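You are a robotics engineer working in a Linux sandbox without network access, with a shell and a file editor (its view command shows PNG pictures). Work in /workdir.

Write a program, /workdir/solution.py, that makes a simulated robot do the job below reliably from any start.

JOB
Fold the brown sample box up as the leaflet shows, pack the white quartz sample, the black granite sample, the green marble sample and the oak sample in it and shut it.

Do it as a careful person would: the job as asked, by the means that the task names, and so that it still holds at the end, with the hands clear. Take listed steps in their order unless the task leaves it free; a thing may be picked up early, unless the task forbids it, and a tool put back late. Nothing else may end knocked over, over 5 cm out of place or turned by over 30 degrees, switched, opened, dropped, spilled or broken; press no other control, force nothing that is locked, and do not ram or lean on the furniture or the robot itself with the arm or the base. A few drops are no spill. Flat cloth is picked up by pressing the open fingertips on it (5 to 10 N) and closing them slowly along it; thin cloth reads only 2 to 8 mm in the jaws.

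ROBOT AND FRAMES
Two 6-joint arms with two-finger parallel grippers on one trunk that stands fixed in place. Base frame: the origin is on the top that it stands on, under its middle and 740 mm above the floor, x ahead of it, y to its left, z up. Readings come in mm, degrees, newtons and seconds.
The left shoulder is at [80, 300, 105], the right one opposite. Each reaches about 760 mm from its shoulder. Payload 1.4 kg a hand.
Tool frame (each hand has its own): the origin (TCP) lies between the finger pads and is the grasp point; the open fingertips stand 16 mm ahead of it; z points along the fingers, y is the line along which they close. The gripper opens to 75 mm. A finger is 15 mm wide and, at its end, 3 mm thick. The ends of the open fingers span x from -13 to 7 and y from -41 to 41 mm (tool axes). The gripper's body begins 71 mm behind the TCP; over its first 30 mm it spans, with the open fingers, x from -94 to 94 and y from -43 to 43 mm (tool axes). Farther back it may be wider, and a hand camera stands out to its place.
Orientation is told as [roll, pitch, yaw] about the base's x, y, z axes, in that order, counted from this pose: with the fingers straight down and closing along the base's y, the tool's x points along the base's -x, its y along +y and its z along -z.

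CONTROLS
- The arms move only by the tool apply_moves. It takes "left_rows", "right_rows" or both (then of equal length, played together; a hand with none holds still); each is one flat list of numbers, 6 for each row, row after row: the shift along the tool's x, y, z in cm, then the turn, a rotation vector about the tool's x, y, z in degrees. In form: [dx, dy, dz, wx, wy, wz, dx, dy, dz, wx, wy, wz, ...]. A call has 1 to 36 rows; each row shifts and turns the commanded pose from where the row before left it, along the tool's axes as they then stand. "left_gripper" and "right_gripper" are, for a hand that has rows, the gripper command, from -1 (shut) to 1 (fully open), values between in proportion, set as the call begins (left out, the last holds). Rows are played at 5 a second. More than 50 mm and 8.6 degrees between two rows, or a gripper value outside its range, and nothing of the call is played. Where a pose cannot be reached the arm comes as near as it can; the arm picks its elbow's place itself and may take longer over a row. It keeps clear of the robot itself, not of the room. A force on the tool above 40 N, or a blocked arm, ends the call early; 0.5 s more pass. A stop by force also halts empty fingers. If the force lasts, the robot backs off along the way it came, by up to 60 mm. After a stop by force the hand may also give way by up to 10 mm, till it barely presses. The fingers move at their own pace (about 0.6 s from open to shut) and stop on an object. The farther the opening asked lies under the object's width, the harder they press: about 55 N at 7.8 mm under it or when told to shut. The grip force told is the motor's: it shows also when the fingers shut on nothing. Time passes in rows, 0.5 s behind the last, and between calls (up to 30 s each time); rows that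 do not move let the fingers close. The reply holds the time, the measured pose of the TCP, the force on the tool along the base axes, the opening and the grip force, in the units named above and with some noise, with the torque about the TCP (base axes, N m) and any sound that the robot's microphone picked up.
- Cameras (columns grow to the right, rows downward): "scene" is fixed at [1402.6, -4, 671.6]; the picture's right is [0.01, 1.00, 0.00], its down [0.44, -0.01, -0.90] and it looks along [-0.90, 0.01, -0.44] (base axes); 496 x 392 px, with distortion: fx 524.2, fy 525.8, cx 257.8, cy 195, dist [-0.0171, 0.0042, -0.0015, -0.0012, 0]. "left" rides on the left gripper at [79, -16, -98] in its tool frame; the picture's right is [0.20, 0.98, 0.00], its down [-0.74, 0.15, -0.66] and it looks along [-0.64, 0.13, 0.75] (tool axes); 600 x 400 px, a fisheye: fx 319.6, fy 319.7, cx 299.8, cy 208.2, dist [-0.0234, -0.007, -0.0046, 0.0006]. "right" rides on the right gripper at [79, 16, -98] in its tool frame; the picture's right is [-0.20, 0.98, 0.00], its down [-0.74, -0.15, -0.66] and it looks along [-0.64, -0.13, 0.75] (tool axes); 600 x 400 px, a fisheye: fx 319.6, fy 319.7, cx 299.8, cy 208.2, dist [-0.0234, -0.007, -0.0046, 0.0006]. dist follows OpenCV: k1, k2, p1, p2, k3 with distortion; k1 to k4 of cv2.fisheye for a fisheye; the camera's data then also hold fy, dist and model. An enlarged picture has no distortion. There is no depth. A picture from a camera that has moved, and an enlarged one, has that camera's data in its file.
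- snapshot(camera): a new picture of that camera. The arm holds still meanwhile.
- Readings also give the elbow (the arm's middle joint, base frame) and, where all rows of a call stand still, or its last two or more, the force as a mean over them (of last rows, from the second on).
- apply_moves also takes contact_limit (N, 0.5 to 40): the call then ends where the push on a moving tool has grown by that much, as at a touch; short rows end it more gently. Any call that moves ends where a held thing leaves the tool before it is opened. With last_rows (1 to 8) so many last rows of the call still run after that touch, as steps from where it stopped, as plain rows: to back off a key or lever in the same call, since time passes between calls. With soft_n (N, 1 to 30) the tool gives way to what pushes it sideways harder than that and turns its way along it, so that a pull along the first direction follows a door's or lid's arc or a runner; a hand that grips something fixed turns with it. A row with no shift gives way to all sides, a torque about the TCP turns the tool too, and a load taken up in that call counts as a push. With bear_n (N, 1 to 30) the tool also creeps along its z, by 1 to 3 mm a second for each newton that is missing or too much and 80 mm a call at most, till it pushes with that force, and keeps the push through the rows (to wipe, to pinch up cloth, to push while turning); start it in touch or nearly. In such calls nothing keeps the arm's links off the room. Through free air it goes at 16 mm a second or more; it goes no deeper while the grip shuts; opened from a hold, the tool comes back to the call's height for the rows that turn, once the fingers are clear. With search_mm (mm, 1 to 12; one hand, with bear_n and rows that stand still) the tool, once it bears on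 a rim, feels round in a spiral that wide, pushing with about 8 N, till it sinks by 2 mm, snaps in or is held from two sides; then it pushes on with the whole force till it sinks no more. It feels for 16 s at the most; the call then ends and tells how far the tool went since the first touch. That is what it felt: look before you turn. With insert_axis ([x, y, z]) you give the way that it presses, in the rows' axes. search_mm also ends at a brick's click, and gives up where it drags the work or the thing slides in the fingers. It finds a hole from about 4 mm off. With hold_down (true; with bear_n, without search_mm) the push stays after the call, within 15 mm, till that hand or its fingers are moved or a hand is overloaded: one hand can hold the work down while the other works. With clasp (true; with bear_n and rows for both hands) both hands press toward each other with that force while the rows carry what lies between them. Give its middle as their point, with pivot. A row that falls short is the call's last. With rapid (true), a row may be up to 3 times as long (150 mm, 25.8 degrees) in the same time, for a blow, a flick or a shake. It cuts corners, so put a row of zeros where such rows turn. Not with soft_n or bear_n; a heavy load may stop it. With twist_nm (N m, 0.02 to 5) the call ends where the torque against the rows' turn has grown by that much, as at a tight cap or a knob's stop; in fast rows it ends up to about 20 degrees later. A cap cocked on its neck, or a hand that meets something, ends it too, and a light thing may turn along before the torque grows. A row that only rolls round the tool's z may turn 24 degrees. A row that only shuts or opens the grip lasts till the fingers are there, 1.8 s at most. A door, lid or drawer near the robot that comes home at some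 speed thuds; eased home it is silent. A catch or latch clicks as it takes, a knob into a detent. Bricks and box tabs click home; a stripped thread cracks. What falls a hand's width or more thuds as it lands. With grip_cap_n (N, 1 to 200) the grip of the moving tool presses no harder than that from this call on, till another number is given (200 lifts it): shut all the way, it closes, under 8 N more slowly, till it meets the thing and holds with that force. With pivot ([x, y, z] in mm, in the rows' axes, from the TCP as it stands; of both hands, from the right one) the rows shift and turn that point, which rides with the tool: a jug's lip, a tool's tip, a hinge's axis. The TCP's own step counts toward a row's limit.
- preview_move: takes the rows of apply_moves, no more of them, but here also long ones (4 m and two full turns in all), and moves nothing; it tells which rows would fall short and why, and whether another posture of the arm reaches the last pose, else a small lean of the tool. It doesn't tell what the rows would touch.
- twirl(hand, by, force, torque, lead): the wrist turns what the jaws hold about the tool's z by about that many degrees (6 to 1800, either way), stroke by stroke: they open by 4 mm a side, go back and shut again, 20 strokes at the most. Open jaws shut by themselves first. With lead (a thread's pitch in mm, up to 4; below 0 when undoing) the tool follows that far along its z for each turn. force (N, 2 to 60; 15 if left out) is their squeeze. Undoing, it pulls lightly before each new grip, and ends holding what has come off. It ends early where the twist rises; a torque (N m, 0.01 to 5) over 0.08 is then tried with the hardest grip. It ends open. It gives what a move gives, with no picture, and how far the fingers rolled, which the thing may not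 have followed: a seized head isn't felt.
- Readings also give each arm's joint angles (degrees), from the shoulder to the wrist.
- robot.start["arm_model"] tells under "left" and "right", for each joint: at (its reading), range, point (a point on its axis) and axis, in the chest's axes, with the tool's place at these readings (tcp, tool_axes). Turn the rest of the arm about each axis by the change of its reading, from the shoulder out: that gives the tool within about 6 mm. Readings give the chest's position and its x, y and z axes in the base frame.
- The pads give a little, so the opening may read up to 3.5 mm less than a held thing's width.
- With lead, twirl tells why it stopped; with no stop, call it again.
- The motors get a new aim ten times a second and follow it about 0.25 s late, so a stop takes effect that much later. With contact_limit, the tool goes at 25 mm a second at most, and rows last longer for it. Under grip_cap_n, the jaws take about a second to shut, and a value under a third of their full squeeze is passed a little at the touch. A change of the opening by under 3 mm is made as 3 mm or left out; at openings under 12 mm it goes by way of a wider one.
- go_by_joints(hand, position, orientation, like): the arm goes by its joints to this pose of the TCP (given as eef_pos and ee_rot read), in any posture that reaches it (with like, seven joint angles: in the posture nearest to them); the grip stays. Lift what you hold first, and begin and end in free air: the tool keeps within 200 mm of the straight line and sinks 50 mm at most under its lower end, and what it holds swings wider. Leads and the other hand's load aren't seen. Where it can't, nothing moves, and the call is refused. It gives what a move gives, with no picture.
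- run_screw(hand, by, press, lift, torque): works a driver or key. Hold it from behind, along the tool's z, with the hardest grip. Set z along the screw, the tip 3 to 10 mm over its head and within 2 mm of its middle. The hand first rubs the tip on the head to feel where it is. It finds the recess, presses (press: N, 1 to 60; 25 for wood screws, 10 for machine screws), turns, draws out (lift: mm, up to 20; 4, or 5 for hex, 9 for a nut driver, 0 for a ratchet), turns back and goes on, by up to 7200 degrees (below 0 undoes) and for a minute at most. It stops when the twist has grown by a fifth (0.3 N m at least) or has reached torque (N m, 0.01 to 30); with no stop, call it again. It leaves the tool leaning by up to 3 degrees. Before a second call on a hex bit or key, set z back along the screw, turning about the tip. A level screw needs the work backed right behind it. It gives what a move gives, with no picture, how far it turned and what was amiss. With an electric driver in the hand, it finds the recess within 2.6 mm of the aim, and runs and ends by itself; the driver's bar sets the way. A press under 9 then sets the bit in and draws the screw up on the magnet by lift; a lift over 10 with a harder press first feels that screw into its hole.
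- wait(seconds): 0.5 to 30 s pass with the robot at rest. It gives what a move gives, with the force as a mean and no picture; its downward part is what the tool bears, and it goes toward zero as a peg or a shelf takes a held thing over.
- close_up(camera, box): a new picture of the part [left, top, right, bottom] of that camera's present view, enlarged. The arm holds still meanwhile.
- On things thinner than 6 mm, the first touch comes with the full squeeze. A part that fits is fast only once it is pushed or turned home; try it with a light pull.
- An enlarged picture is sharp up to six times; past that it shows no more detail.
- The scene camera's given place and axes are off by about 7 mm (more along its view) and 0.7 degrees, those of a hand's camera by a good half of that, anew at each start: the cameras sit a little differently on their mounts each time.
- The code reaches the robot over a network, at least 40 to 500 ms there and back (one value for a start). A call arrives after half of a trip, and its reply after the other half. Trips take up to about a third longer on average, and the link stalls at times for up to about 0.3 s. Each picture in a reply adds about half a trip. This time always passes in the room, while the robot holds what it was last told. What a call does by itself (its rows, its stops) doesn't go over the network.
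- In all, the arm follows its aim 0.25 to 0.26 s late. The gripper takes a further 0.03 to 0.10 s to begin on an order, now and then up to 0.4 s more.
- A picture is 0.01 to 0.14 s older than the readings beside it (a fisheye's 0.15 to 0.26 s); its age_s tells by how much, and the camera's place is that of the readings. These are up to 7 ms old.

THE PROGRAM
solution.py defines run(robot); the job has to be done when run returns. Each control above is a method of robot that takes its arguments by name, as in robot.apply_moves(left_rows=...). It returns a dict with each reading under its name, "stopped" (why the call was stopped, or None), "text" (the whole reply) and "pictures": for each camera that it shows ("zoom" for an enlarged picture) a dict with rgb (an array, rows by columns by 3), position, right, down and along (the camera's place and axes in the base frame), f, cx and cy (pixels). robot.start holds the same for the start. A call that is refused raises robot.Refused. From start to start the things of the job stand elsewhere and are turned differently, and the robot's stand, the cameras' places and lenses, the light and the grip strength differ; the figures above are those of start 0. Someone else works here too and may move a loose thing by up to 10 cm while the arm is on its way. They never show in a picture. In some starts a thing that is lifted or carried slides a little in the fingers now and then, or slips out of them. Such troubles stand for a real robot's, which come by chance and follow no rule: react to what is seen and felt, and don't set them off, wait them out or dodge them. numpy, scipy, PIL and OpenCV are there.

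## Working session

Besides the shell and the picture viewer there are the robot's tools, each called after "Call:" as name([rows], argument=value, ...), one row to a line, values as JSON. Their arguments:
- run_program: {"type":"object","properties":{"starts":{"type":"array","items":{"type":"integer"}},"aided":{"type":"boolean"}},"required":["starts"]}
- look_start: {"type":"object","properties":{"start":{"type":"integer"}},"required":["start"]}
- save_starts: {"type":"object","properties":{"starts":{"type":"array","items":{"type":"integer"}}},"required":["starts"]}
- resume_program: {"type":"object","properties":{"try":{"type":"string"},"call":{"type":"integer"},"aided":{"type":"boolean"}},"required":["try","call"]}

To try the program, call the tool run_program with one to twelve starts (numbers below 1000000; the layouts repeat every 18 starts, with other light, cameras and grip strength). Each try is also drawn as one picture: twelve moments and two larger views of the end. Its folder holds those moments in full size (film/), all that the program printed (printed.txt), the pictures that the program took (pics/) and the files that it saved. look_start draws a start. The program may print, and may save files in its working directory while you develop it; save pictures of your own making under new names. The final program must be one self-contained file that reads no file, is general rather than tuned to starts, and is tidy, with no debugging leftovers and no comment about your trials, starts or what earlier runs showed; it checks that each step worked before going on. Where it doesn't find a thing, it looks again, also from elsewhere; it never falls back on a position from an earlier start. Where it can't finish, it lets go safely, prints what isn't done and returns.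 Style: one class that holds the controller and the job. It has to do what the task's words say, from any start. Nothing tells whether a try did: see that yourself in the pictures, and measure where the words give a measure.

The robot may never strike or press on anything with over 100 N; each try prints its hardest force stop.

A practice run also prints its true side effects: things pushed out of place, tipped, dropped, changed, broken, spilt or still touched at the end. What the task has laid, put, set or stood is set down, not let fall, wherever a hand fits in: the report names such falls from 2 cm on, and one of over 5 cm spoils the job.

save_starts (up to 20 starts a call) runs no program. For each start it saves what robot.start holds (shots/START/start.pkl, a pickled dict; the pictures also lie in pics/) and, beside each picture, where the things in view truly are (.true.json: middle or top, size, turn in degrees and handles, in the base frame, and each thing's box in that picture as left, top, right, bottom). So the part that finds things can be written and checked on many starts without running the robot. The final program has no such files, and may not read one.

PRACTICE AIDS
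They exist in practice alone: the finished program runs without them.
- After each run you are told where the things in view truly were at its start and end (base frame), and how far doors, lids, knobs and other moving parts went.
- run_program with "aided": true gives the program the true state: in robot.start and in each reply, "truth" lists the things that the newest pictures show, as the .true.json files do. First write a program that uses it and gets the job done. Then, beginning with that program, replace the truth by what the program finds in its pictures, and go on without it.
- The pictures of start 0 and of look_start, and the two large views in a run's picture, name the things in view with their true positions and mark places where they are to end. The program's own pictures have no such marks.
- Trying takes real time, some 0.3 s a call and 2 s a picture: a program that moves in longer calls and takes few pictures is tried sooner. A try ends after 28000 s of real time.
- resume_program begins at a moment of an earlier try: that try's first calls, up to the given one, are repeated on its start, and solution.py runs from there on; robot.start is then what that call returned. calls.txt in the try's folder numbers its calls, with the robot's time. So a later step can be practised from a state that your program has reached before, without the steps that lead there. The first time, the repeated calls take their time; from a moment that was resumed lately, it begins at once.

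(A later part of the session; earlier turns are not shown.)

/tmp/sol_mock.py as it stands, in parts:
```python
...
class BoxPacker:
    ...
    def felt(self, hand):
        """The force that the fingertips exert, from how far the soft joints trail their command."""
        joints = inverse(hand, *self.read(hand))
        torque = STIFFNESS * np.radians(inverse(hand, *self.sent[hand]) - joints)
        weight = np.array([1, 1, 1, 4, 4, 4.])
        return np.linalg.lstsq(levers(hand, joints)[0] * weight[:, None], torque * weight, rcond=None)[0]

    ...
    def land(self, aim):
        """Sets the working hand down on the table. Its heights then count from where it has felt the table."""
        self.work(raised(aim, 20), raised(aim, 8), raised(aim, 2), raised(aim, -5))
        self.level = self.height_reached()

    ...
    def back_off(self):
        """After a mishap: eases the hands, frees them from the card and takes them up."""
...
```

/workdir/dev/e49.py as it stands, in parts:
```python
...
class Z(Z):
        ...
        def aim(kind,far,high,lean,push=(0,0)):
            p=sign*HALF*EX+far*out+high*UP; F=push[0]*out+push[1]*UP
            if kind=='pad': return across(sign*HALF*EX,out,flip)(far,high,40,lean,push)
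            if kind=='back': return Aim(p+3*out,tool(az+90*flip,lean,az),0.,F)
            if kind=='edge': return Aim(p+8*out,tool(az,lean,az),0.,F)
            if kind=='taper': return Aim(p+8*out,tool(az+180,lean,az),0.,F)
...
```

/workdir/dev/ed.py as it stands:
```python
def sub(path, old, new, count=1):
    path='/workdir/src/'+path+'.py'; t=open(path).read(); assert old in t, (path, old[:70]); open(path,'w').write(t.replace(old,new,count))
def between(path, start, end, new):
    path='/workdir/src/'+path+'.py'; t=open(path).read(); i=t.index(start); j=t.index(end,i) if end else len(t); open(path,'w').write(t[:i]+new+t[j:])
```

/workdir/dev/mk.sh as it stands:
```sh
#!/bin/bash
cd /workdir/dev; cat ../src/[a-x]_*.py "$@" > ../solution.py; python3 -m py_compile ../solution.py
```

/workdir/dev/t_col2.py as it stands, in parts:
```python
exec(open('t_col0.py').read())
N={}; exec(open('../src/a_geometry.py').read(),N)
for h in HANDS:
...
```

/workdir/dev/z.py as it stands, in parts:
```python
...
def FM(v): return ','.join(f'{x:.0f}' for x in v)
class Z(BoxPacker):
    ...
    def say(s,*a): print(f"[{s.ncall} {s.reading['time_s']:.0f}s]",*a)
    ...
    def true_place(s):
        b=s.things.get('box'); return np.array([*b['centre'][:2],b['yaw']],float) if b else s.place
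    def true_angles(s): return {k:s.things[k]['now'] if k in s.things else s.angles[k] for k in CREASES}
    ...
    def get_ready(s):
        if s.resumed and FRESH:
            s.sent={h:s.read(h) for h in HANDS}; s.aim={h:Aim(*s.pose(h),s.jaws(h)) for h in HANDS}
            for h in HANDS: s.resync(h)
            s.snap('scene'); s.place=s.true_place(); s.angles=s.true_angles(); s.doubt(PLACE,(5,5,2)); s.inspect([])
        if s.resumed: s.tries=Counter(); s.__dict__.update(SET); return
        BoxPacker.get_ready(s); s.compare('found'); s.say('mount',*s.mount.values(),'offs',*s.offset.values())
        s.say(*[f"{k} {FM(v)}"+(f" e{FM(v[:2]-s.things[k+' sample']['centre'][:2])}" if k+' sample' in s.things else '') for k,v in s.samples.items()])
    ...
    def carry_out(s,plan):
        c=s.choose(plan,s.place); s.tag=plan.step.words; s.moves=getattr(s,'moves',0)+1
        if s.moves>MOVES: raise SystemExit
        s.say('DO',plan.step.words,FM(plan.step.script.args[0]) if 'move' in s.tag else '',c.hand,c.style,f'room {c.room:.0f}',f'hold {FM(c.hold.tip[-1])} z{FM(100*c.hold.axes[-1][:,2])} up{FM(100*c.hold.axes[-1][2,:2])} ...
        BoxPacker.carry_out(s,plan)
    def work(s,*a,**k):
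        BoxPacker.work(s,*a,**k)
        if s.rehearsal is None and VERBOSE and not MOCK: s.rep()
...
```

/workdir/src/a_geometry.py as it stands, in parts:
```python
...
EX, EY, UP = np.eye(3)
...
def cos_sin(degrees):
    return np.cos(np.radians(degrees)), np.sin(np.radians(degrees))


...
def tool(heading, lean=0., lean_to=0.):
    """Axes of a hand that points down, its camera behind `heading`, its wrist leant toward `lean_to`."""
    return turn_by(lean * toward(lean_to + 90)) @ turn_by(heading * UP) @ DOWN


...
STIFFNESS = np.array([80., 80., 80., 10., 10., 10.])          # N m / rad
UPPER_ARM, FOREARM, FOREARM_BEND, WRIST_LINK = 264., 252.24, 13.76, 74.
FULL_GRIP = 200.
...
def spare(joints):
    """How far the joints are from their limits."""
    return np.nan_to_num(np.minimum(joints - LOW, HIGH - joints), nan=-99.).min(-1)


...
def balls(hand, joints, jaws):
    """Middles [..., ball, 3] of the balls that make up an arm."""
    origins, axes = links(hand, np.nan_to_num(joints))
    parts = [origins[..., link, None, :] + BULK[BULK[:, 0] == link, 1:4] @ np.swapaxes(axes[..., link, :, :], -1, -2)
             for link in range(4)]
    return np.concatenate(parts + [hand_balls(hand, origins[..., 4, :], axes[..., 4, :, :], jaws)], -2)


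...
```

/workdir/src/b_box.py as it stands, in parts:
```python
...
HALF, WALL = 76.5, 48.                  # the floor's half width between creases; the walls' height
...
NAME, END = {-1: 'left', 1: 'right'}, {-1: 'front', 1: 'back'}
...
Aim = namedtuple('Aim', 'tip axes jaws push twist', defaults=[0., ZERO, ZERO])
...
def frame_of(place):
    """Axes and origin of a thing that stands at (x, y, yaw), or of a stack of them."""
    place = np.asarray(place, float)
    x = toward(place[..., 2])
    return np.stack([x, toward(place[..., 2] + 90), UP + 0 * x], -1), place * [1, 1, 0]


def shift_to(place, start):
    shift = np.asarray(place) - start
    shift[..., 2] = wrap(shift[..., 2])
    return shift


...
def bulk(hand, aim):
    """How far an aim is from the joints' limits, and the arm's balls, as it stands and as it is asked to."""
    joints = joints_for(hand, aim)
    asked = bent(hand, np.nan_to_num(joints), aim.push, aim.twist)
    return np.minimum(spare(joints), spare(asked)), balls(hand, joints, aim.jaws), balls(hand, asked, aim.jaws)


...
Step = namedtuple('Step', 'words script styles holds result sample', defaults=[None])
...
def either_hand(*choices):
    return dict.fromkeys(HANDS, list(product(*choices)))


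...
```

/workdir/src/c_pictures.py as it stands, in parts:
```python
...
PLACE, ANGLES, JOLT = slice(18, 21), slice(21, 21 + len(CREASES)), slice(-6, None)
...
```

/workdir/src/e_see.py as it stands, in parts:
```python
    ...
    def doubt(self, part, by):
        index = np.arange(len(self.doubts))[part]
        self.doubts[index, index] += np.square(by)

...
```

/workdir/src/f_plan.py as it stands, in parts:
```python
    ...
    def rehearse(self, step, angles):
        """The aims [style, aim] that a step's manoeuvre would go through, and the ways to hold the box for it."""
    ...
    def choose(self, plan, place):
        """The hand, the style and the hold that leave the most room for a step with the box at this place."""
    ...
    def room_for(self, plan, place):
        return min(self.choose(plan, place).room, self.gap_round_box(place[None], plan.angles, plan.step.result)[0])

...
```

```bash
cd /workdir; cat > /tmp/p1.py <<'EOF'
import sys; sys.path.insert(0,'/workdir/dev')
from ed import *
sub('b_box','''    return np.minimum(spare(joints), spare(asked)), balls(hand, joints, aim.jaws), balls(hand, asked, aim.jaws)''',
'''    strain = 4 * (MOST_TRAIL - abs(np.nan_to_num(asked - joints))).min(-1)
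    return np.min([spare(joints), spare(asked), strain], 0), balls(hand, joints, aim.jaws), balls(hand, asked, aim.jaws)''')
sub('a_geometry','''UPPER_ARM, FOREARM,''','''MOST_TRAIL = np.array([9., 9., 9., 13.5, 13.5, 13.5])         # joints that trail their command by more count as blocked
UPPER_ARM, FOREARM,''')
EOF
python3 /tmp/p1.py
cat > dev/e50.py <<'EOF'
VERBOSE=False; STAY=True; MOVES=999
class Z(Z):
    def trial(s,sign,rel,l0,k,N=7):
        name=f'{NAME[sign]} side'; az=90-90*sign; out=sign*EX; c,sn=cos_sin(rel); off=8*abs(c)+3*abs(sn)
        def at(far,high,lean,push=(0,0)): return Aim(sign*HALF*EX+(far+off)*out+high*UP,tool(az+rel,lean,az),0.,push[0]*out+push[1]*UP)
        s.work(at(WALL+9,65,l0)); s.land(at(WALL+9,0,l0)); real=s.rehearsal is None; B=frame_of(s.place)[0]
        o=[f'set {s.true_angles()[name]:.1f} lvl {s.level:.1f}']
        s.work(at(WALL+9,0,l0,(0,-3)),at(WALL-1,0,l0,(-N/2,-3)),at(WALL-2,0,l0,(-N,-3)))
        for a in (5,10,13,16,19):
            c,sn=cos_sin(a); L=a*.31
            s.work(at((WALL-2)*c+1.5*sn,WALL*sn,l0-a*k,(-N*c-L*sn,L*c-N*sn)),mm=4)
            if real:
                t=s.true_angles()[name]; o.append(f'{t:.0f}[{FM((s.felt(s.worker)@B*[sign,1,1])[::2])}]')
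                if t<2.5 and a>5 or t>17.5: break
        if real: s.say('T',sign,s.worker,'rel',rel,'lean',l0,k,*o,'box',FM(shift_to(s.true_place(),s.place)))
        s.work(at(WALL-4,14,l0,(-2,0)),at(WALL+9,20,l0),at(WALL+9,65,l0),mm=9)
    def run(s):
        s.get_ready()
        for sign in NAME:
            for rels,l0,k in (((0,),0,1),((0,),6,.3),((45,-45),4,.5),((135,-135),8,.5),((180,),8,.5),((180,),25,.5),((90,-90),8,.5),((0,),-8,.3)):
                step=Step('trial',partial(s.trial,sign),either_hand(rels,(l0,),(k,)),partial(presses,[(-25*sign,0),(0,0)],13),{})
                plan=s.rehearse(step,s.angles); r=s.room_for(plan,s.place)
                if s.choose(plan,s.place).room<2: s.say('skip',sign,rels,l0,f'{r:.0f}'); continue
                try: s.carry_out(plan)
                except RuntimeError as t: s.say('ERR',t); s.back_off()
                s.doubt(PLACE,(3,3,2))
EOF
dev/mk.sh z.py e50.py
```

```text
(no output)
```

Call:
run_program(starts=[46,37,40,45], aided=true)

```text
start 46: the program ran to its end; ended at 344 s after 165 calls; force stops 0; side effects: none; picture: runs/096_start46/film.png
truly, at the start (base frame, mm): brown sample box middle [245.0, -124.0, 2.0], turned 178.0 degrees; white quartz sample middle [502.0, 89.0, 14.0], turned 172.0 degrees; brown sample box inside top [245.0, -126.0, 3.0], turned 178.0 degrees; black granite sample middle [429.0, 191.0, 14.0], turned 172.0 degrees; green marble sample middle [422.0, 95.0, 14.0], turned 180.0 degrees; oak sample middle [509.0, 185.0, 14.0], turned 173.0 degrees; brown sample box left lid wing middle [327.0, -327.0, 2.0], turned to 0.0 degrees (shut 90.0, open 0.0); brown sample box left back ear middle [341.0, -228.0, 2.0], turned to 0.0 degrees (shut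 90.0, open 0.0); brown sample box lid middle [237.0, -320.0, 2.0], turned to 0.0 degrees (shut 90.0, open 0.0); blue sample tray middle [465.0, 140.0, 6.0], turned 176.0 degrees; brown sample box back wall middle [241.0, -225.0, 2.0], turned to -0.0 degrees (shut 90.0, open 0.0); brown sample box left side middle [345.0, -128.0, 2.0], turned to -0.0 degrees (shut 90.0, open 0.0); brown sample box lid flap middle [233.0, -411.0, 2.0], turned to 0.0 degrees (shut 90.0, open 0.0); red t-shirt middle [184.0, 425.0, 34.0], its own corners (two of the hem, then the upper outer ends) [[221.0, 431.0, 1.0], [173.0, 397.0, 1.0], [140.0, 336.0, 1.0], [189.0, 491.0, 1.0]], the middle of its top edge [157.0, 403.0, 60.0], 17% lying open; brown sample box right lid wing middle [146.0, -320.0, 2.0], turned to 0.0 degrees (shut 90.0, open 0.0); brown sample box right back ear middle [140.0, -220.0, 2.0], turned to 0.0 degrees (shut 90.0, open 0.0)
truly, at the end (base frame, mm): brown sample box middle [254.0, -135.0, 2.0], turned 177.0 degrees; white quartz sample middle [502.0, 89.0, 14.0], turned 172.0 degrees; brown sample box inside top [254.0, -137.0, 3.0], turned 177.0 degrees; black granite sample middle [429.0, 191.0, 14.0], turned 172.0 degrees; green marble sample middle [422.0, 95.0, 14.0], turned 180.0 degrees; oak sample middle [509.0, 185.0, 14.0], turned 173.0 degrees; brown sample box right side middle [153.0, -129.0, 2.0], turned to 1.2 degrees (shut 90.0, open 0.0); brown sample box front wall middle [260.0, -35.0, 2.0], turned to 0.1 degrees (shut 90.0, open 0.0); brown sample box right back ear middle [148.0, -229.0, 2.0], turned to 0.1 degrees (shut 90.0, open 0.0); brown sample box left side middle [354.0, -142.0, 4.0], turned to 6.6 degrees (shut 90.0, open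 0.0); brown sample box right front ear middle [160.0, -27.0, 2.0], turned to 0.1 degrees (shut 90.0, open 0.0); brown sample box back wall middle [248.0, -236.0, 2.0], turned to 0.0 degrees (shut 90.0, open 0.0); brown sample box wall top middle [262.0, -8.0, 2.0], turned to -0.0 degrees (shut 90.0, open 0.0); brown sample box left front ear middle [360.0, -39.0, 4.0], turned to -0.0 degrees (shut 90.0, open 0.0); brown sample box left back ear middle [348.0, -242.0, 4.0], turned to 0.0 degrees (shut 90.0, open 0.0); brown sample box inner wall middle [263.0, 19.0, 2.0], turned to -0.0 degrees (shut 90.0, open 0.0)
truly, parts that move: brown sample box left lid wing turns from 90 (shut) to 0 (open) degrees: 0 at the start, 0 to 0 on the way, 0 at the end; brown sample box left back ear turns from 90 (shut) to 0 (open) degrees: 0 at the start, 0 to 0.1 on the way, 0 at the end; brown sample box lid turns from 90 (shut) to 0 (open) degrees: 0 at the start, 0 to 0 on the way, -0 at the end; brown sample box back wall turns from 90 (shut) to 0 (open) degrees: -0 at the start, -0 to 0.1 on the way, 0 at the end; brown sample box left side turns from 90 (shut) to 0 (open) degrees: -0 at the start, -0 to 19.9 on the way, 6.6 at the end; brown sample box lid flap turns from 90 (shut) to 0 (open) degrees: 0 at the start, 0 to 0 on the way, 0 at the end; brown sample box right lid wing turns from 90 (shut) to 0 (open) degrees: 0 at the start, 0 to 0 on the way, 0 at the end; brown sample box right back ear turns from 90 (shut) to 0 (open) degrees: 0 at the start, 0 to 0.2 on the way, 0.1 at the end
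END {} trial

start 37: the program ran to its end; ended at 421 s after 187 calls; force stops 3, the hardest at 40 N; side effects: sample box is still touched; picture: runs/096_start37/film.png
truly, at the start (base frame, mm): brown sample box middle [280.0, -74.0, 2.0], turned 75.0 degrees; white quartz sample middle [493.0, 182.0, 14.0], turned -52.0 degrees; brown sample box inside top [279.0, -74.0, 3.0], turned 75.0 degrees; black granite sample middle [474.0, 59.0, 14.0], turned -52.0 degrees; green marble sample middle [546.0, 123.0, 14.0], turned -44.0 degrees; oak sample middle [421.0, 118.0, 14.0], turned -51.0 degrees; brown sample box left front ear middle [353.0, -198.0, 2.0], turned to -0.0 degrees (shut 90.0, open 0.0); brown sample box inner wall middle [430.0, -114.0, 2.0], turned to 0.0 degrees (shut 90.0, open 0.0); brown sample box left side middle [254.0, -172.0, 2.0], turned to -0.0 degrees (shut 90.0, open 0.0); brown sample box wall top middle [404.0, -107.0, 2.0], turned to -0.0 degrees (shut 90.0, open 0.0); blue sample tray middle [484.0, 120.0, 6.0], turned -48.0 degrees; brown sample box front wall middle [378.0, -100.0, 2.0], turned to -0.0 degrees (shut 90.0, open 0.0); red t-shirt middle [184.0, 496.0, 34.0], its own corners (two of the hem, then the upper outer ends) [[221.0, 501.0, 1.0], [173.0, 468.0, 1.0], [140.0, 406.0, 1.0], [189.0, 562.0, 1.0]], the middle of its top edge [157.0, 474.0, 60.0], 17% lying open; brown sample box left back ear middle [158.0, -146.0, 2.0], turned to 0.0 degrees (shut 90.0, open 0.0); brown sample box right side middle [306.0, 23.0, 2.0], turned to -0.0 degrees (shut 90.0, open 0.0); brown sample box right front ear middle [405.0, -4.0, 2.0], turned to -0.0 degrees (shut 90.0, open 0.0)
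truly, at the end (base frame, mm): brown sample box middle [288.0, -58.0, 2.0], turned 75.0 degrees; white quartz sample middle [494.0, 184.0, 14.0], turned -51.0 degrees; brown sample box inside top [287.0, -58.0, 3.0], turned 75.0 degrees; black granite sample middle [477.0, 60.0, 14.0], turned -52.0 degrees; green marble sample middle [548.0, 125.0, 14.0], turned -44.0 degrees; oak sample middle [423.0, 119.0, 14.0], turned -50.0 degrees; brown sample box left side middle [263.0, -156.0, 2.0], turned to 0.3 degrees (shut 90.0, open 0.0); brown sample box right side middle [314.0, 39.0, 2.0], turned to 0.0 degrees (shut 90.0, open 0.0); brown sample box back wall middle [191.0, -33.0, 2.0], turned to 0.0 degrees (shut 90.0, open 0.0); brown sample box front wall middle [386.0, -84.0, 2.0], turned to 0.2 degrees (shut 90.0, open 0.0); brown sample box right front ear middle [413.0, 13.0, 2.0], turned to 0.3 degrees (shut 90.0, open 0.0); brown sample box left back ear middle [166.0, -130.0, 2.0], turned to 0.4 degrees (shut 90.0, open 0.0); brown sample box left front ear middle [362.0, -181.0, 2.0], turned to 0.2 degrees (shut 90.0, open 0.0); brown sample box wall top middle [412.0, -91.0, 2.0], turned to -0.0 degrees (shut 90.0, open 0.0); brown sample box right back ear middle [217.0, 64.0, 2.0], turned to 0.3 degrees (shut 90.0, open 0.0); brown sample box inner wall middle [438.0, -98.0, 2.0], turned to -0.0 degrees (shut 90.0, open 0.0)
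truly, parts that move: brown sample box left front ear turns from 90 (shut) to 0 (open) degrees: -0 at the start, -0 to 0.2 on the way, 0.2 at the end; brown sample box inner wall turns from 90 (shut) to 0 (open) degrees: 0 at the start, 0 to 0 on the way, -0 at the end; brown sample box left side turns from 90 (shut) to 0 (open) degrees: -0 at the start, -0 to 13.1 on the way, 0.3 at the end; brown sample box wall top turns from 90 (shut) to 0 (open) degrees: -0 at the start, -0 to -0 on the way, -0 at the end; brown sample box front wall turns from 90 (shut) to 0 (open) degrees: -0 at the start, -0 to 0.3 on the way, 0.2 at the end; brown sample box left back ear turns from 90 (shut) to 0 (open) degrees: 0 at the start, 0 to 0.4 on the way, 0.4 at the end; brown sample box right side turns from 90 (shut) to 0 (open) degrees: -0 at the start, -0 to 10.3 on the way, 0 at the end; brown sample box right front ear turns from 90 (shut) to 0 (open) degrees: -0 at the start, -0 to 0.4 on the way, 0.3 at the end
END {} trial

start 40: the program ran to its end; ended at 306 s after 147 calls; force stops 0; side effects: none; picture: runs/096_start40/film.png
truly, at the start (base frame, mm): brown sample box middle [270.0, -59.0, 2.0], turned 39.0 degrees; white quartz sample middle [480.0, 184.0, 14.0], turned -15.0 degrees; brown sample box inside top [269.0, -58.0, 3.0], turned 39.0 degrees; black granite sample middle [541.0, 75.0, 14.0], turned -15.0 degrees; green marble sample middle [559.0, 169.0, 14.0], turned -7.0 degrees; oak sample middle [463.0, 89.0, 14.0], turned -14.0 degrees; brown sample box inner wall middle [367.0, -180.0, 2.0], turned to 0.0 degrees (shut 90.0, open 0.0); brown sample box wall top middle [350.0, -159.0, 2.0], turned to -0.0 degrees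 (shut 90.0, open 0.0); brown sample box left front ear middle [255.0, -202.0, 2.0], turned to -0.0 degrees (shut 90.0, open 0.0); brown sample box front wall middle [333.0, -137.0, 2.0], turned to -0.0 degrees (shut 90.0, open 0.0); blue sample tray middle [511.0, 129.0, 6.0], turned -11.0 degrees; brown sample box right front ear middle [412.0, -76.0, 2.0], turned to -0.0 degrees (shut 90.0, open 0.0); brown sample box right lid wing middle [215.0, 153.0, 2.0], turned to 0.0 degrees (shut 90.0, open 0.0); brown sample box right back ear middle [285.0, 82.0, 2.0], turned to 0.0 degrees (shut 90.0, open 0.0); brown sample box left side middle [191.0, -122.0, 2.0], turned to -0.0 degrees (shut 90.0, open 0.0); red t-shirt middle [184.0, 496.0, 34.0], its own corners (two of the hem, then the upper outer ends) [[221.0, 501.0, 1.0], [173.0, 468.0, 1.0], [140.0, 406.0, 1.0], [189.0, 562.0, 1.0]], the middle of its top edge [157.0, 474.0, 60.0], 17% lying open
truly, at the end (base frame, mm): brown sample box middle [276.0, -53.0, 2.0], turned 40.0 degrees; white quartz sample middle [480.0, 184.0, 14.0], turned -15.0 degrees; brown sample box inside top [275.0, -52.0, 3.0], turned 40.0 degrees; black granite sample middle [541.0, 75.0, 14.0], turned -15.0 degrees; green marble sample middle [559.0, 169.0, 14.0], turned -7.0 degrees; oak sample middle [463.0, 89.0, 14.0], turned -14.0 degrees; brown sample box right side middle [353.0, 11.0, 2.0], turned to 0.0 degrees (shut 90.0, open 0.0); brown sample box left side middle [198.0, -117.0, 2.0], turned to 0.1 degrees (shut 90.0, open 0.0); brown sample box right back ear middle [289.0, 88.0, 2.0], turned to 0.1 degrees (shut 90.0, open 0.0); brown sample box right front ear middle [418.0, -68.0, 2.0], turned to 0.1 degrees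 (shut 90.0, open 0.0); brown sample box front wall middle [340.0, -131.0, 2.0], turned to 0.1 degrees (shut 90.0, open 0.0); brown sample box back wall middle [212.0, 25.0, 2.0], turned to 0.1 degrees (shut 90.0, open 0.0); brown sample box left front ear middle [263.0, -196.0, 2.0], turned to 0.1 degrees (shut 90.0, open 0.0); brown sample box left back ear middle [134.0, -40.0, 2.0], turned to 0.1 degrees (shut 90.0, open 0.0); brown sample box wall top middle [357.0, -152.0, 2.0], turned to -0.0 degrees (shut 90.0, open 0.0); blue sample tray middle [511.0, 129.0, 6.0], turned -11.0 degrees
truly, parts that move: brown sample box inner wall turns from 90 (shut) to 0 (open) degrees: 0 at the start, 0 to 0 on the way, -0 at the end; brown sample box wall top turns from 90 (shut) to 0 (open) degrees: -0 at the start, -0 to -0 on the way, -0 at the end; brown sample box left front ear turns from 90 (shut) to 0 (open) degrees: -0 at the start, -0 to 0.2 on the way, 0.1 at the end; brown sample box front wall turns from 90 (shut) to 0 (open) degrees: -0 at the start, -0 to 0.2 on the way, 0.1 at the end; brown sample box right front ear turns from 90 (shut) to 0 (open) degrees: -0 at the start, -0 to 0.2 on the way, 0.1 at the end; brown sample box right lid wing turns from 90 (shut) to 0 (open) degrees: 0 at the start, 0 to 0 on the way, 0 at the end; brown sample box right back ear turns from 90 (shut) to 0 (open) degrees: 0 at the start, 0 to 0.1 on the way, 0.1 at the end; brown sample box left side turns from 90 (shut) to 0 (open) degrees: -0 at the start, -0 to 13 on the way, 0.1 at the end
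END {} trial

start 45: the program ran to its end; ended at 153 s after 74 calls; force stops 0; side effects: none; picture: runs/096_start45/film.png
truly, at the start (base frame, mm): brown sample box middle [307.0, -93.0, 2.0], turned 17.0 degrees; white quartz sample middle [560.0, 67.0, 14.0], turned -148.0 degrees; brown sample box inside top [307.0, -91.0, 3.0], turned 17.0 degrees; black granite sample middle [439.0, 97.0, 14.0], turned -148.0 degrees; green marble sample middle [495.0, 20.0, 14.0], turned -140.0 degrees; oak sample middle [503.0, 144.0, 14.0], turned -147.0 degrees; brown sample box inner wall middle [353.0, -241.0, 2.0], turned to 0.0 degrees (shut 90.0, open 0.0); brown sample box wall top middle [345.0, -216.0, 2.0], turned to -0.0 degrees (shut 90.0, open 0.0); brown sample box front wall middle [337.0, -189.0, 2.0], turned to -0.0 degrees (shut 90.0, open 0.0); brown sample box right front ear middle [434.0, -161.0, 2.0], turned to -0.0 degrees (shut 90.0, open 0.0); brown sample box left front ear middle [242.0, -221.0, 2.0], turned to -0.0 degrees (shut 90.0, open 0.0); brown sample box right lid wing middle [335.0, 124.0, 2.0], turned to 0.0 degrees (shut 90.0, open 0.0); brown sample box lid flap middle [223.0, 181.0, 2.0], turned to 0.0 degrees (shut 90.0, open 0.0); brown sample box right side middle [404.0, -63.0, 2.0], turned to -0.0 degrees (shut 90.0, open 0.0); red t-shirt middle [184.0, 425.0, 34.0], its own corners (two of the hem, then the upper outer ends) [[221.0, 431.0, 1.0], [173.0, 397.0, 1.0], [140.0, 336.0, 1.0], [189.0, 491.0, 1.0]], the middle of its top edge [157.0, 403.0, 60.0], 17% lying open; blue sample tray middle [499.0, 82.0, 6.0], turned -144.0 degrees
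truly, at the end (base frame, mm): brown sample box middle [322.0, -102.0, 2.0], turned 19.0 degrees; white quartz sample middle [560.0, 67.0, 14.0], turned -148.0 degrees; brown sample box inside top [322.0, -100.0, 3.0], turned 19.0 degrees; black granite sample middle [439.0, 97.0, 14.0], turned -148.0 degrees; green marble sample middle [495.0, 20.0, 14.0], turned -140.0 degrees; oak sample middle [503.0, 144.0, 14.0], turned -147.0 degrees; brown sample box right side middle [417.0, -69.0, 2.0], turned to 0.2 degrees (shut 90.0, open 0.0); brown sample box front wall middle [355.0, -197.0, 2.0], turned to 0.0 degrees (shut 90.0, open 0.0); brown sample box right front ear middle [451.0, -166.0, 2.0], turned to 0.0 degrees (shut 90.0, open 0.0); brown sample box back wall middle [289.0, -6.0, 2.0], turned to -0.0 degrees (shut 90.0, open 0.0); brown sample box wall top middle [364.0, -223.0, 2.0], turned to -0.0 degrees (shut 90.0, open 0.0); brown sample box right back ear middle [385.0, 26.0, 2.0], turned to 0.1 degrees (shut 90.0, open 0.0); brown sample box left side middle [227.0, -134.0, 2.0], turned to 0.0 degrees (shut 90.0, open 0.0); brown sample box inner wall middle [373.0, -248.0, 2.0], turned to -0.0 degrees (shut 90.0, open 0.0); brown sample box left front ear middle [261.0, -231.0, 2.0], turned to 0.1 degrees (shut 90.0, open 0.0); brown sample box left back ear middle [195.0, -40.0, 2.0], turned to 0.1 degrees (shut 90.0, open 0.0)
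truly, parts that move: brown sample box inner wall turns from 90 (shut) to 0 (open) degrees: 0 at the start, 0 to 0 on the way, -0 at the end; brown sample box wall top turns from 90 (shut) to 0 (open) degrees: -0 at the start, -0 to -0 on the way, -0 at the end; brown sample box front wall turns from 90 (shut) to 0 (open) degrees: -0 at the start, -0 to 0.1 on the way, 0 at the end; brown sample box right front ear turns from 90 (shut) to 0 (open) degrees: -0 at the start, -0 to -0 on the way, 0 at the end; brown sample box left front ear turns from 90 (shut) to 0 (open) degrees: -0 at the start, -0 to 0.1 on the way, 0.1 at the end; brown sample box right lid wing turns from 90 (shut) to 0 (open) degrees: 0 at the start, 0 to 0 on the way, 0 at the end; brown sample box lid flap turns from 90 (shut) to 0 (open) degrees: 0 at the start, 0 to 0 on the way, 0 at the end; brown sample box right side turns from 90 (shut) to 0 (open) degrees: -0 at the start, -0 to 0.2 on the way, 0.2 at the end
END {} trial
```

```bash
cd /workdir; for d in runs/096*; do echo == $d; grep -E ' T |skip|ERR|BLOCK|STOPPED| DO |found' $d/log.txt | cut -c1-200; done
```

```text
== runs/096_start37
[29 81s] found at 280,-74,75 err 7,1,0 l0.20/178 l0.17/214 r0.21/167 r0.17/214 s0.25/216
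[29 81s] skip -1 (0,) 0 -15
[29 81s] skip -1 (0,) 6 -15
[29 81s] DO trial  right (45, 4, 0.5) room 38 hold 25,0,2 z-44,0,-90 up-31,-31
[40 104s] T -1 right rel 45 lean 4 0.5 set 0.0 lvl 0.5 3[-7,1] 1[-1,-1] box -10,-2,0
[42 109s] DO trial  right (-135, 8, 0.5) room 40 hold 25,0,2 z-44,0,-90 up-0,-44
[53 131s] T -1 right rel -135 lean 8 0.5 set 1.1 lvl 1.7 1[-1,-1] 1[0,1] box -10,-2,0
[55 136s] DO trial  right (180, 8, 0.5) room 29 hold 25,0,2 z-44,0,-90 up-0,-44
[66 160s] T -1 right rel 180 lean 8 0.5 set 0.8 lvl 1.9 1[-1,0] 1[-0,0] box -10,-1,0
[68 165s] DO trial  right (180, 25, 0.5) room 34 hold 25,0,2 z-44,0,-90 up-0,-44
[79 188s] T -1 right rel 180 lean 25 0.5 set 0.7 lvl 5.3 1[-0,-1] 1[0,0] box -10,-2,0
[81 193s] DO trial  right (90, 8, 0.5) room 40 hold 25,0,2 z-44,0,-90 up-0,-44
[94 216s] T -1 right rel 90 lean 8 0.5 set 0.7 lvl 1.5 6[-6,1] 10[-6,2] 13[-7,3] 0[-1,0] box -8,-1,0
[96 221s] skip -1 (0,) -8 -15
[96 221s] skip 1 (0,) 0 -13
[96 221s] DO trial  left (0, 6, 0.3) room 6 hold -25,0,2 z44,-0,-90 up0,44
[107 243s] T 1 left rel 0 lean 6 0.3 set 0.1 lvl -0.6 0[-1,1] 0[0,1] box -10,-2,0
[109 248s] DO trial  right (45, 4, 0.5) room 8 hold 0,0,2 z-0,-62,-79 up0,62
[117 270s] STOPPED stopped in row 4 (left hand): the force on the tool passed its limit at 40 N (the readings are from after the stop) (forearm on the other arm); the commanded pose is now the measure
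[117 270s] ERR stopped in row 4 (left hand): the force on the tool passed its limit at 40 N (the readings are from after the stop) (forearm on the other arm); the commanded pose is now the measured on
[121 275s] DO trial  left (135, 8, 0.5) room 25 hold -25,0,2 z44,-0,-90 up0,44
[132 302s] T 1 left rel 135 lean 8 0.5 set 0.3 lvl 0.2 0[-5,2] 0[-5,5] box -9,-1,0
[134 307s] DO trial  left (180, 8, 0.5) room 14 hold -25,0,2 z44,-44,-79 up-44,44
[145 333s] T 1 left rel 180 lean 8 0.5 set 0.3 lvl 1.0 0[-5,2] 0[-5,5] box -8,-1,1
[147 338s] DO trial  left (180, 25, 0.5) room 5 hold -25,0,2 z31,-31,-90 up0,44
[156 360s] STOPPED stopped in row 3 (left hand): the force on the tool passed its limit at 40 N (the readings are from after the stop); the commanded pose is now the measured one
[156 360s] ERR stopped in row 3 (left hand): the force on the tool passed its limit at 40 N (the readings are from after the stop); the commanded pose is now the measured one
[162 370s] DO trial  left (-90, 8, 0.5) room 8 hold -25,0,2 z44,-0,-90 up-31,-31
[174 396s] T 1 left rel -90 lean 8 0.5 set 0.3 lvl -0.2 4[-6,1] 10[-7,2] 0[-1,1] box -10,-1,0
[176 400s] DO trial  right (0, -8, 0.3) room 5 hold -25,0,2 z-0,-62,-79 up0,62
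[181 416s] STOPPED stopped in row 17 (left hand): the force on the tool passed its limit at 40 N (the readings are from after the stop) (forearm on the other arm); the commanded pose is now the measur
[181 416s] ERR stopped in row 17 (left hand): the force on the tool passed its limit at 40 N (the readings are from after the stop) (forearm on the other arm); the commanded pose is now the measured o
== runs/096_start40
[29 68s] found at 270,-59,39 err 6,0,-0 l0.38/255 l0.38/203 r0.43/287 r0.39/138 s0.55/312
[29 68s] skip -1 (0,) 0 1
[29 68s] skip -1 (0,) 6 -15
[29 68s] DO trial  right (-45, 4, 0.5) room 12 hold 25,0,2 z-44,0,-90 up-0,-44
[40 93s] T -1 right rel -45 lean 4 0.5 set 0.0 lvl 1.8 1[-5,-0] 1[-0,-1] box -7,-1,0
[42 97s] DO trial  right (135, 8, 0.5) room 20 hold 25,0,2 z-31,-31,-90 up-0,-44
[53 120s] T -1 right rel 135 lean 8 0.5 set 1.2 lvl 1.5 1[-1,-2] 1[0,0] box -6,-1,0
[55 124s] DO trial  right (180, 8, 0.5) room 6 hold 25,0,2 z-62,0,-79 up-0,-62
[66 142s] T -1 right rel 180 lean 8 0.5 set 0.8 lvl 2.0 0[-1,-1] 0[-0,0] box -7,-2,0
[68 147s] skip -1 (180,) 25 -15
[68 147s] DO trial  right (-90, 8, 0.5) room 31 hold 25,0,2 z-44,0,-90 up-0,-44
[81 169s] T -1 right rel -90 lean 8 0.5 set 0.5 lvl 1.8 4[-7,1] 10[-7,1] 13[-8,2] 0[-2,-1] box -7,-1,0
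[83 173s] DO trial  left (0, -8, 0.3) room 6 hold 0,0,2 z-31,31,-90 up31,-31
[88 190s] STOPPED stopped in row 24 (right hand): the arm was blocked (forearm on the other arm); the commanded pose is now the measured one
[88 190s] ERR stopped in row 24 (right hand): the arm was blocked (forearm on the other arm); the commanded pose is now the measured one
[91 194s] skip 1 (0,) 0 -4
[91 194s] skip 1 (0,) 6 -4
[91 194s] skip 1 (45, -45) 4 -13
[91 194s] DO trial  left (-135, 8, 0.5) room 6 hold 0,0,2 z44,-0,-90 up0,-44
[102 217s] T 1 left rel -135 lean 8 0.5 set 0.1 lvl 1.5 0[-6,1] 0[-1,1] box -6,-3,-0
[104 222s] DO trial  left (180, 8, 0.5) room 6 hold -25,0,2 z62,-0,-79 up-44,44
[115 245s] T 1 left rel 180 lean 8 0.5 set 0.0 lvl 1.8 0[-6,2] 0[-1,1] box -5,-1,-0
[117 249s] DO trial  left (180, 25, 0.5) room 5 hold -25,0,2 z44,-0,-90 up0,-44
[128 273s] T 1 left rel 180 lean 25 0.5 set 0.0 lvl 3.8 0[-0,1] 0[0,1] box -6,-2,-1
[130 277s] DO trial  left (-90, 8, 0.5) room 8 hold -25,0,2 z44,-0,-90 up-31,-31
[144 301s] T 1 left rel -90 lean 8 0.5 set 0.0 lvl 0.6 1[-7,2] 6[-7,2] 10[-7,3] 12[-8,3] 15[-8,3] box -6,-2,-1
[146 306s] skip 1 (0,) -8 -4
== runs/096_start45
[29 78s] found at 307,-93,17 err 4,-4,-1 l0.41/252 l0.44/201 r0.47/295 r0.44/219 s0.55/336
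[29 78s] DO trial  left (0, 0, 1) room 14 hold 25,0,2 z-31,31,-90 up31,-31
[34 100s] ERR a move fell short
[37 104s] skip -1 (0,) 6 2
[37 104s] DO trial  right (-45, 4, 0.5) room 38 hold 25,0,2 z-31,-31,-90 up-31,-31
[38 106s] STOPPED stopped in row 1 (left hand): the arm was blocked (arm near the other arm); the commanded pose is now the measured one
[38 106s] BLOCK before [-77.3  31.1  51.9  87.7  -1.2  83.1] err [0. 0. 0. 0. 0. 0.] after [-0.  -0.2  0.2 -0.2  0.  -0. ] force [0.9, 0.3, -0.1] of 17
[38 106s] ERR stopped in row 1 (left hand): the arm was blocked (arm near the other arm); the commanded pose is now the measured one
[40 108s] DO trial  right (135, 8, 0.5) room 23 hold 25,0,2 z-0,-62,-79 up-44,-44
[41 110s] STOPPED stopped in row 1 (left hand): the arm was blocked (arm near the other arm); the commanded pose is now the measured one
[41 110s] BLOCK before [-77.3  31.   52.2  87.5  -1.2  83.1] err [0. 0. 0. 0. 0. 0.] after [0. 0. 0. 0. 0. 0.] force [-0.6, -0.8, 0.0] of 22
[41 110s] ERR stopped in row 1 (left hand): the arm was blocked (arm near the other arm); the commanded pose is now the measured one
[43 112s] DO trial  right (180, 8, 0.5) room 24 hold 25,0,2 z-44,-44,-79 up-0,-62
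[44 114s] ERR a move fell short
[46 117s] DO trial  right (180, 25, 0.5) room 10 hold 25,0,2 z-31,-31,-90 up-31,-31
[47 118s] STOPPED stopped in row 1 (left hand): the arm was blocked (arm near the other arm); the commanded pose is now the measured one
[47 118s] BLOCK before [-77.3  31.   52.2  87.5  -1.2  83.1] err [0. 0. 0. 0. 0. 0.] after [-0.   0.1 -0.1  0.   0.  -0.1] force [0.7, -0.5, -0.5] of 17
[47 118s] ERR stopped in row 1 (left hand): the arm was blocked (arm near the other arm); the commanded pose is now the measured one
[49 121s] DO trial  right (-90, 8, 0.5) room 29 hold 25,0,2 z-44,-44,-79 up-44,-44
[50 122s] STOPPED stopped in row 1 (left hand): the arm was blocked (arm near the other arm); the commanded pose is now the measured one
[50 122s] BLOCK before [-77.3  31.   52.1  87.6  -1.2  83. ] err [0. 0. 0. 0. 0. 0.] after [-0.   0.  -0.1  0.   0.  -0. ] force [0.5, -0.7, -0.5] of 16
[50 122s] ERR stopped in row 1 (left hand): the arm was blocked (arm near the other arm); the commanded pose is now the measured one
[52 125s] DO trial  left (0, -8, 0.3) room 20 hold 25,0,2 z-31,31,-90 up31,-31
[57 144s] ERR a move fell short
[63 153s] skip 1 (0,) 0 -15
[63 153s] skip 1 (0,) 6 -15
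[63 153s] skip 1 (45, -45) 4 -15
[63 153s] skip 1 (135, -135) 8 2
[63 153s] skip 1 (180,) 8 -15
[63 153s] skip 1 (180,) 25 -15
[63 153s] skip 1 (90, -90) 8 -2
[63 153s] skip 1 (0,) -8 0
== runs/096_start46
[29 82s] found at 245,-124,178 err 2,-3,-0 l0.28/223 l0.25/218 r0.26/236 r0.27/202 s0.31/305
[29 82s] DO trial  right (0, 0, 1) room 6 hold 25,0,2 z-44,44,-79 up-0,62
[43 106s] T -1 right rel 0 lean 0 1 set 0.0 lvl -0.2 2[-7,1] 7[-8,2] 12[-8,2] 13[-8,2] 18[-8,2] box 2,4,0
[45 111s] DO trial  right (0, 6, 0.3) room 20 hold 25,0,2 z-31,31,-90 up-0,44
[59 132s] T -1 right rel 0 lean 6 0.3 set 2.8 lvl -0.2 6[-7,1] 11[-7,1] 14[-8,2] 2[-4,2] 2[-0,0] box 1,3,1
[61 137s] DO trial  right (45, 4, 0.5) room 28 hold 25,0,2 z-31,31,-90 up-0,44
[75 159s] T -1 right rel 45 lean 4 0.5 set 2.5 lvl 0.1 5[-7,1] 10[-7,2] 14[-7,2] 17[-8,2] 20[-8,2] box 1,4,1
[77 164s] DO trial  right (135, 8, 0.5) room 29 hold 25,0,2 z-31,31,-90 up-0,44
[90 188s] T -1 right rel 135 lean 8 0.5 set 4.0 lvl 1.2 7[-6,1] 12[-6,1] 16[-7,2] 18[-7,2] box 2,4,1
[92 193s] skip -1 (180,) 8 -15
[92 193s] skip -1 (180,) 25 -15
[92 193s] DO trial  right (90, 8, 0.5) room 22 hold 25,0,2 z-31,31,-90 up-0,44
[105 218s] T -1 right rel 90 lean 8 0.5 set 4.7 lvl 0.9 9[-7,1] 13[-7,2] 17[-7,2] 20[-7,2] box 2,5,1
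[107 223s] DO trial  right (0, -8, 0.3) room 19 hold 25,0,2 z-44,44,-79 up-0,62
[119 244s] T -1 right rel 0 lean -8 0.3 set 5.9 lvl 1.2 10[-7,1] 15[-7,1] 18[-8,2] box 2,5,-0
[121 249s] skip 1 (0,) 0 1
[121 249s] skip 1 (0,) 6 -9
[121 249s] skip 1 (45, -45) 4 -2
[121 249s] DO trial  left (135, 8, 0.5) room 9 hold -25,0,2 z31,-31,-90 up31,-31
[126 265s] ERR a move fell short
[132 274s] skip 1 (180,) 8 -10
[132 274s] skip 1 (180,) 25 -14
[132 274s] DO trial  right (-90, 8, 0.5) room 2 hold -25,0,2 z15,15,-98 up21,-0
[146 300s] T 1 right rel -90 lean 8 0.5 set 0.1 lvl 1.7 3[-6,2] 8[-7,3] 11[-7,3] 14[-7,3] 0[-5,2] box 4,3,1
[148 305s] DO trial  right (0, -8, 0.3) room 21 hold 0,0,2 z44,44,-79 up0,-62
[163 339s] T 1 right rel 0 lean -8 0.3 set 0.2 lvl 2.0 2[-7,2] 7[-8,3] 10[-7,3] 13[-8,4] 16[-8,4] box 4,5,1
```

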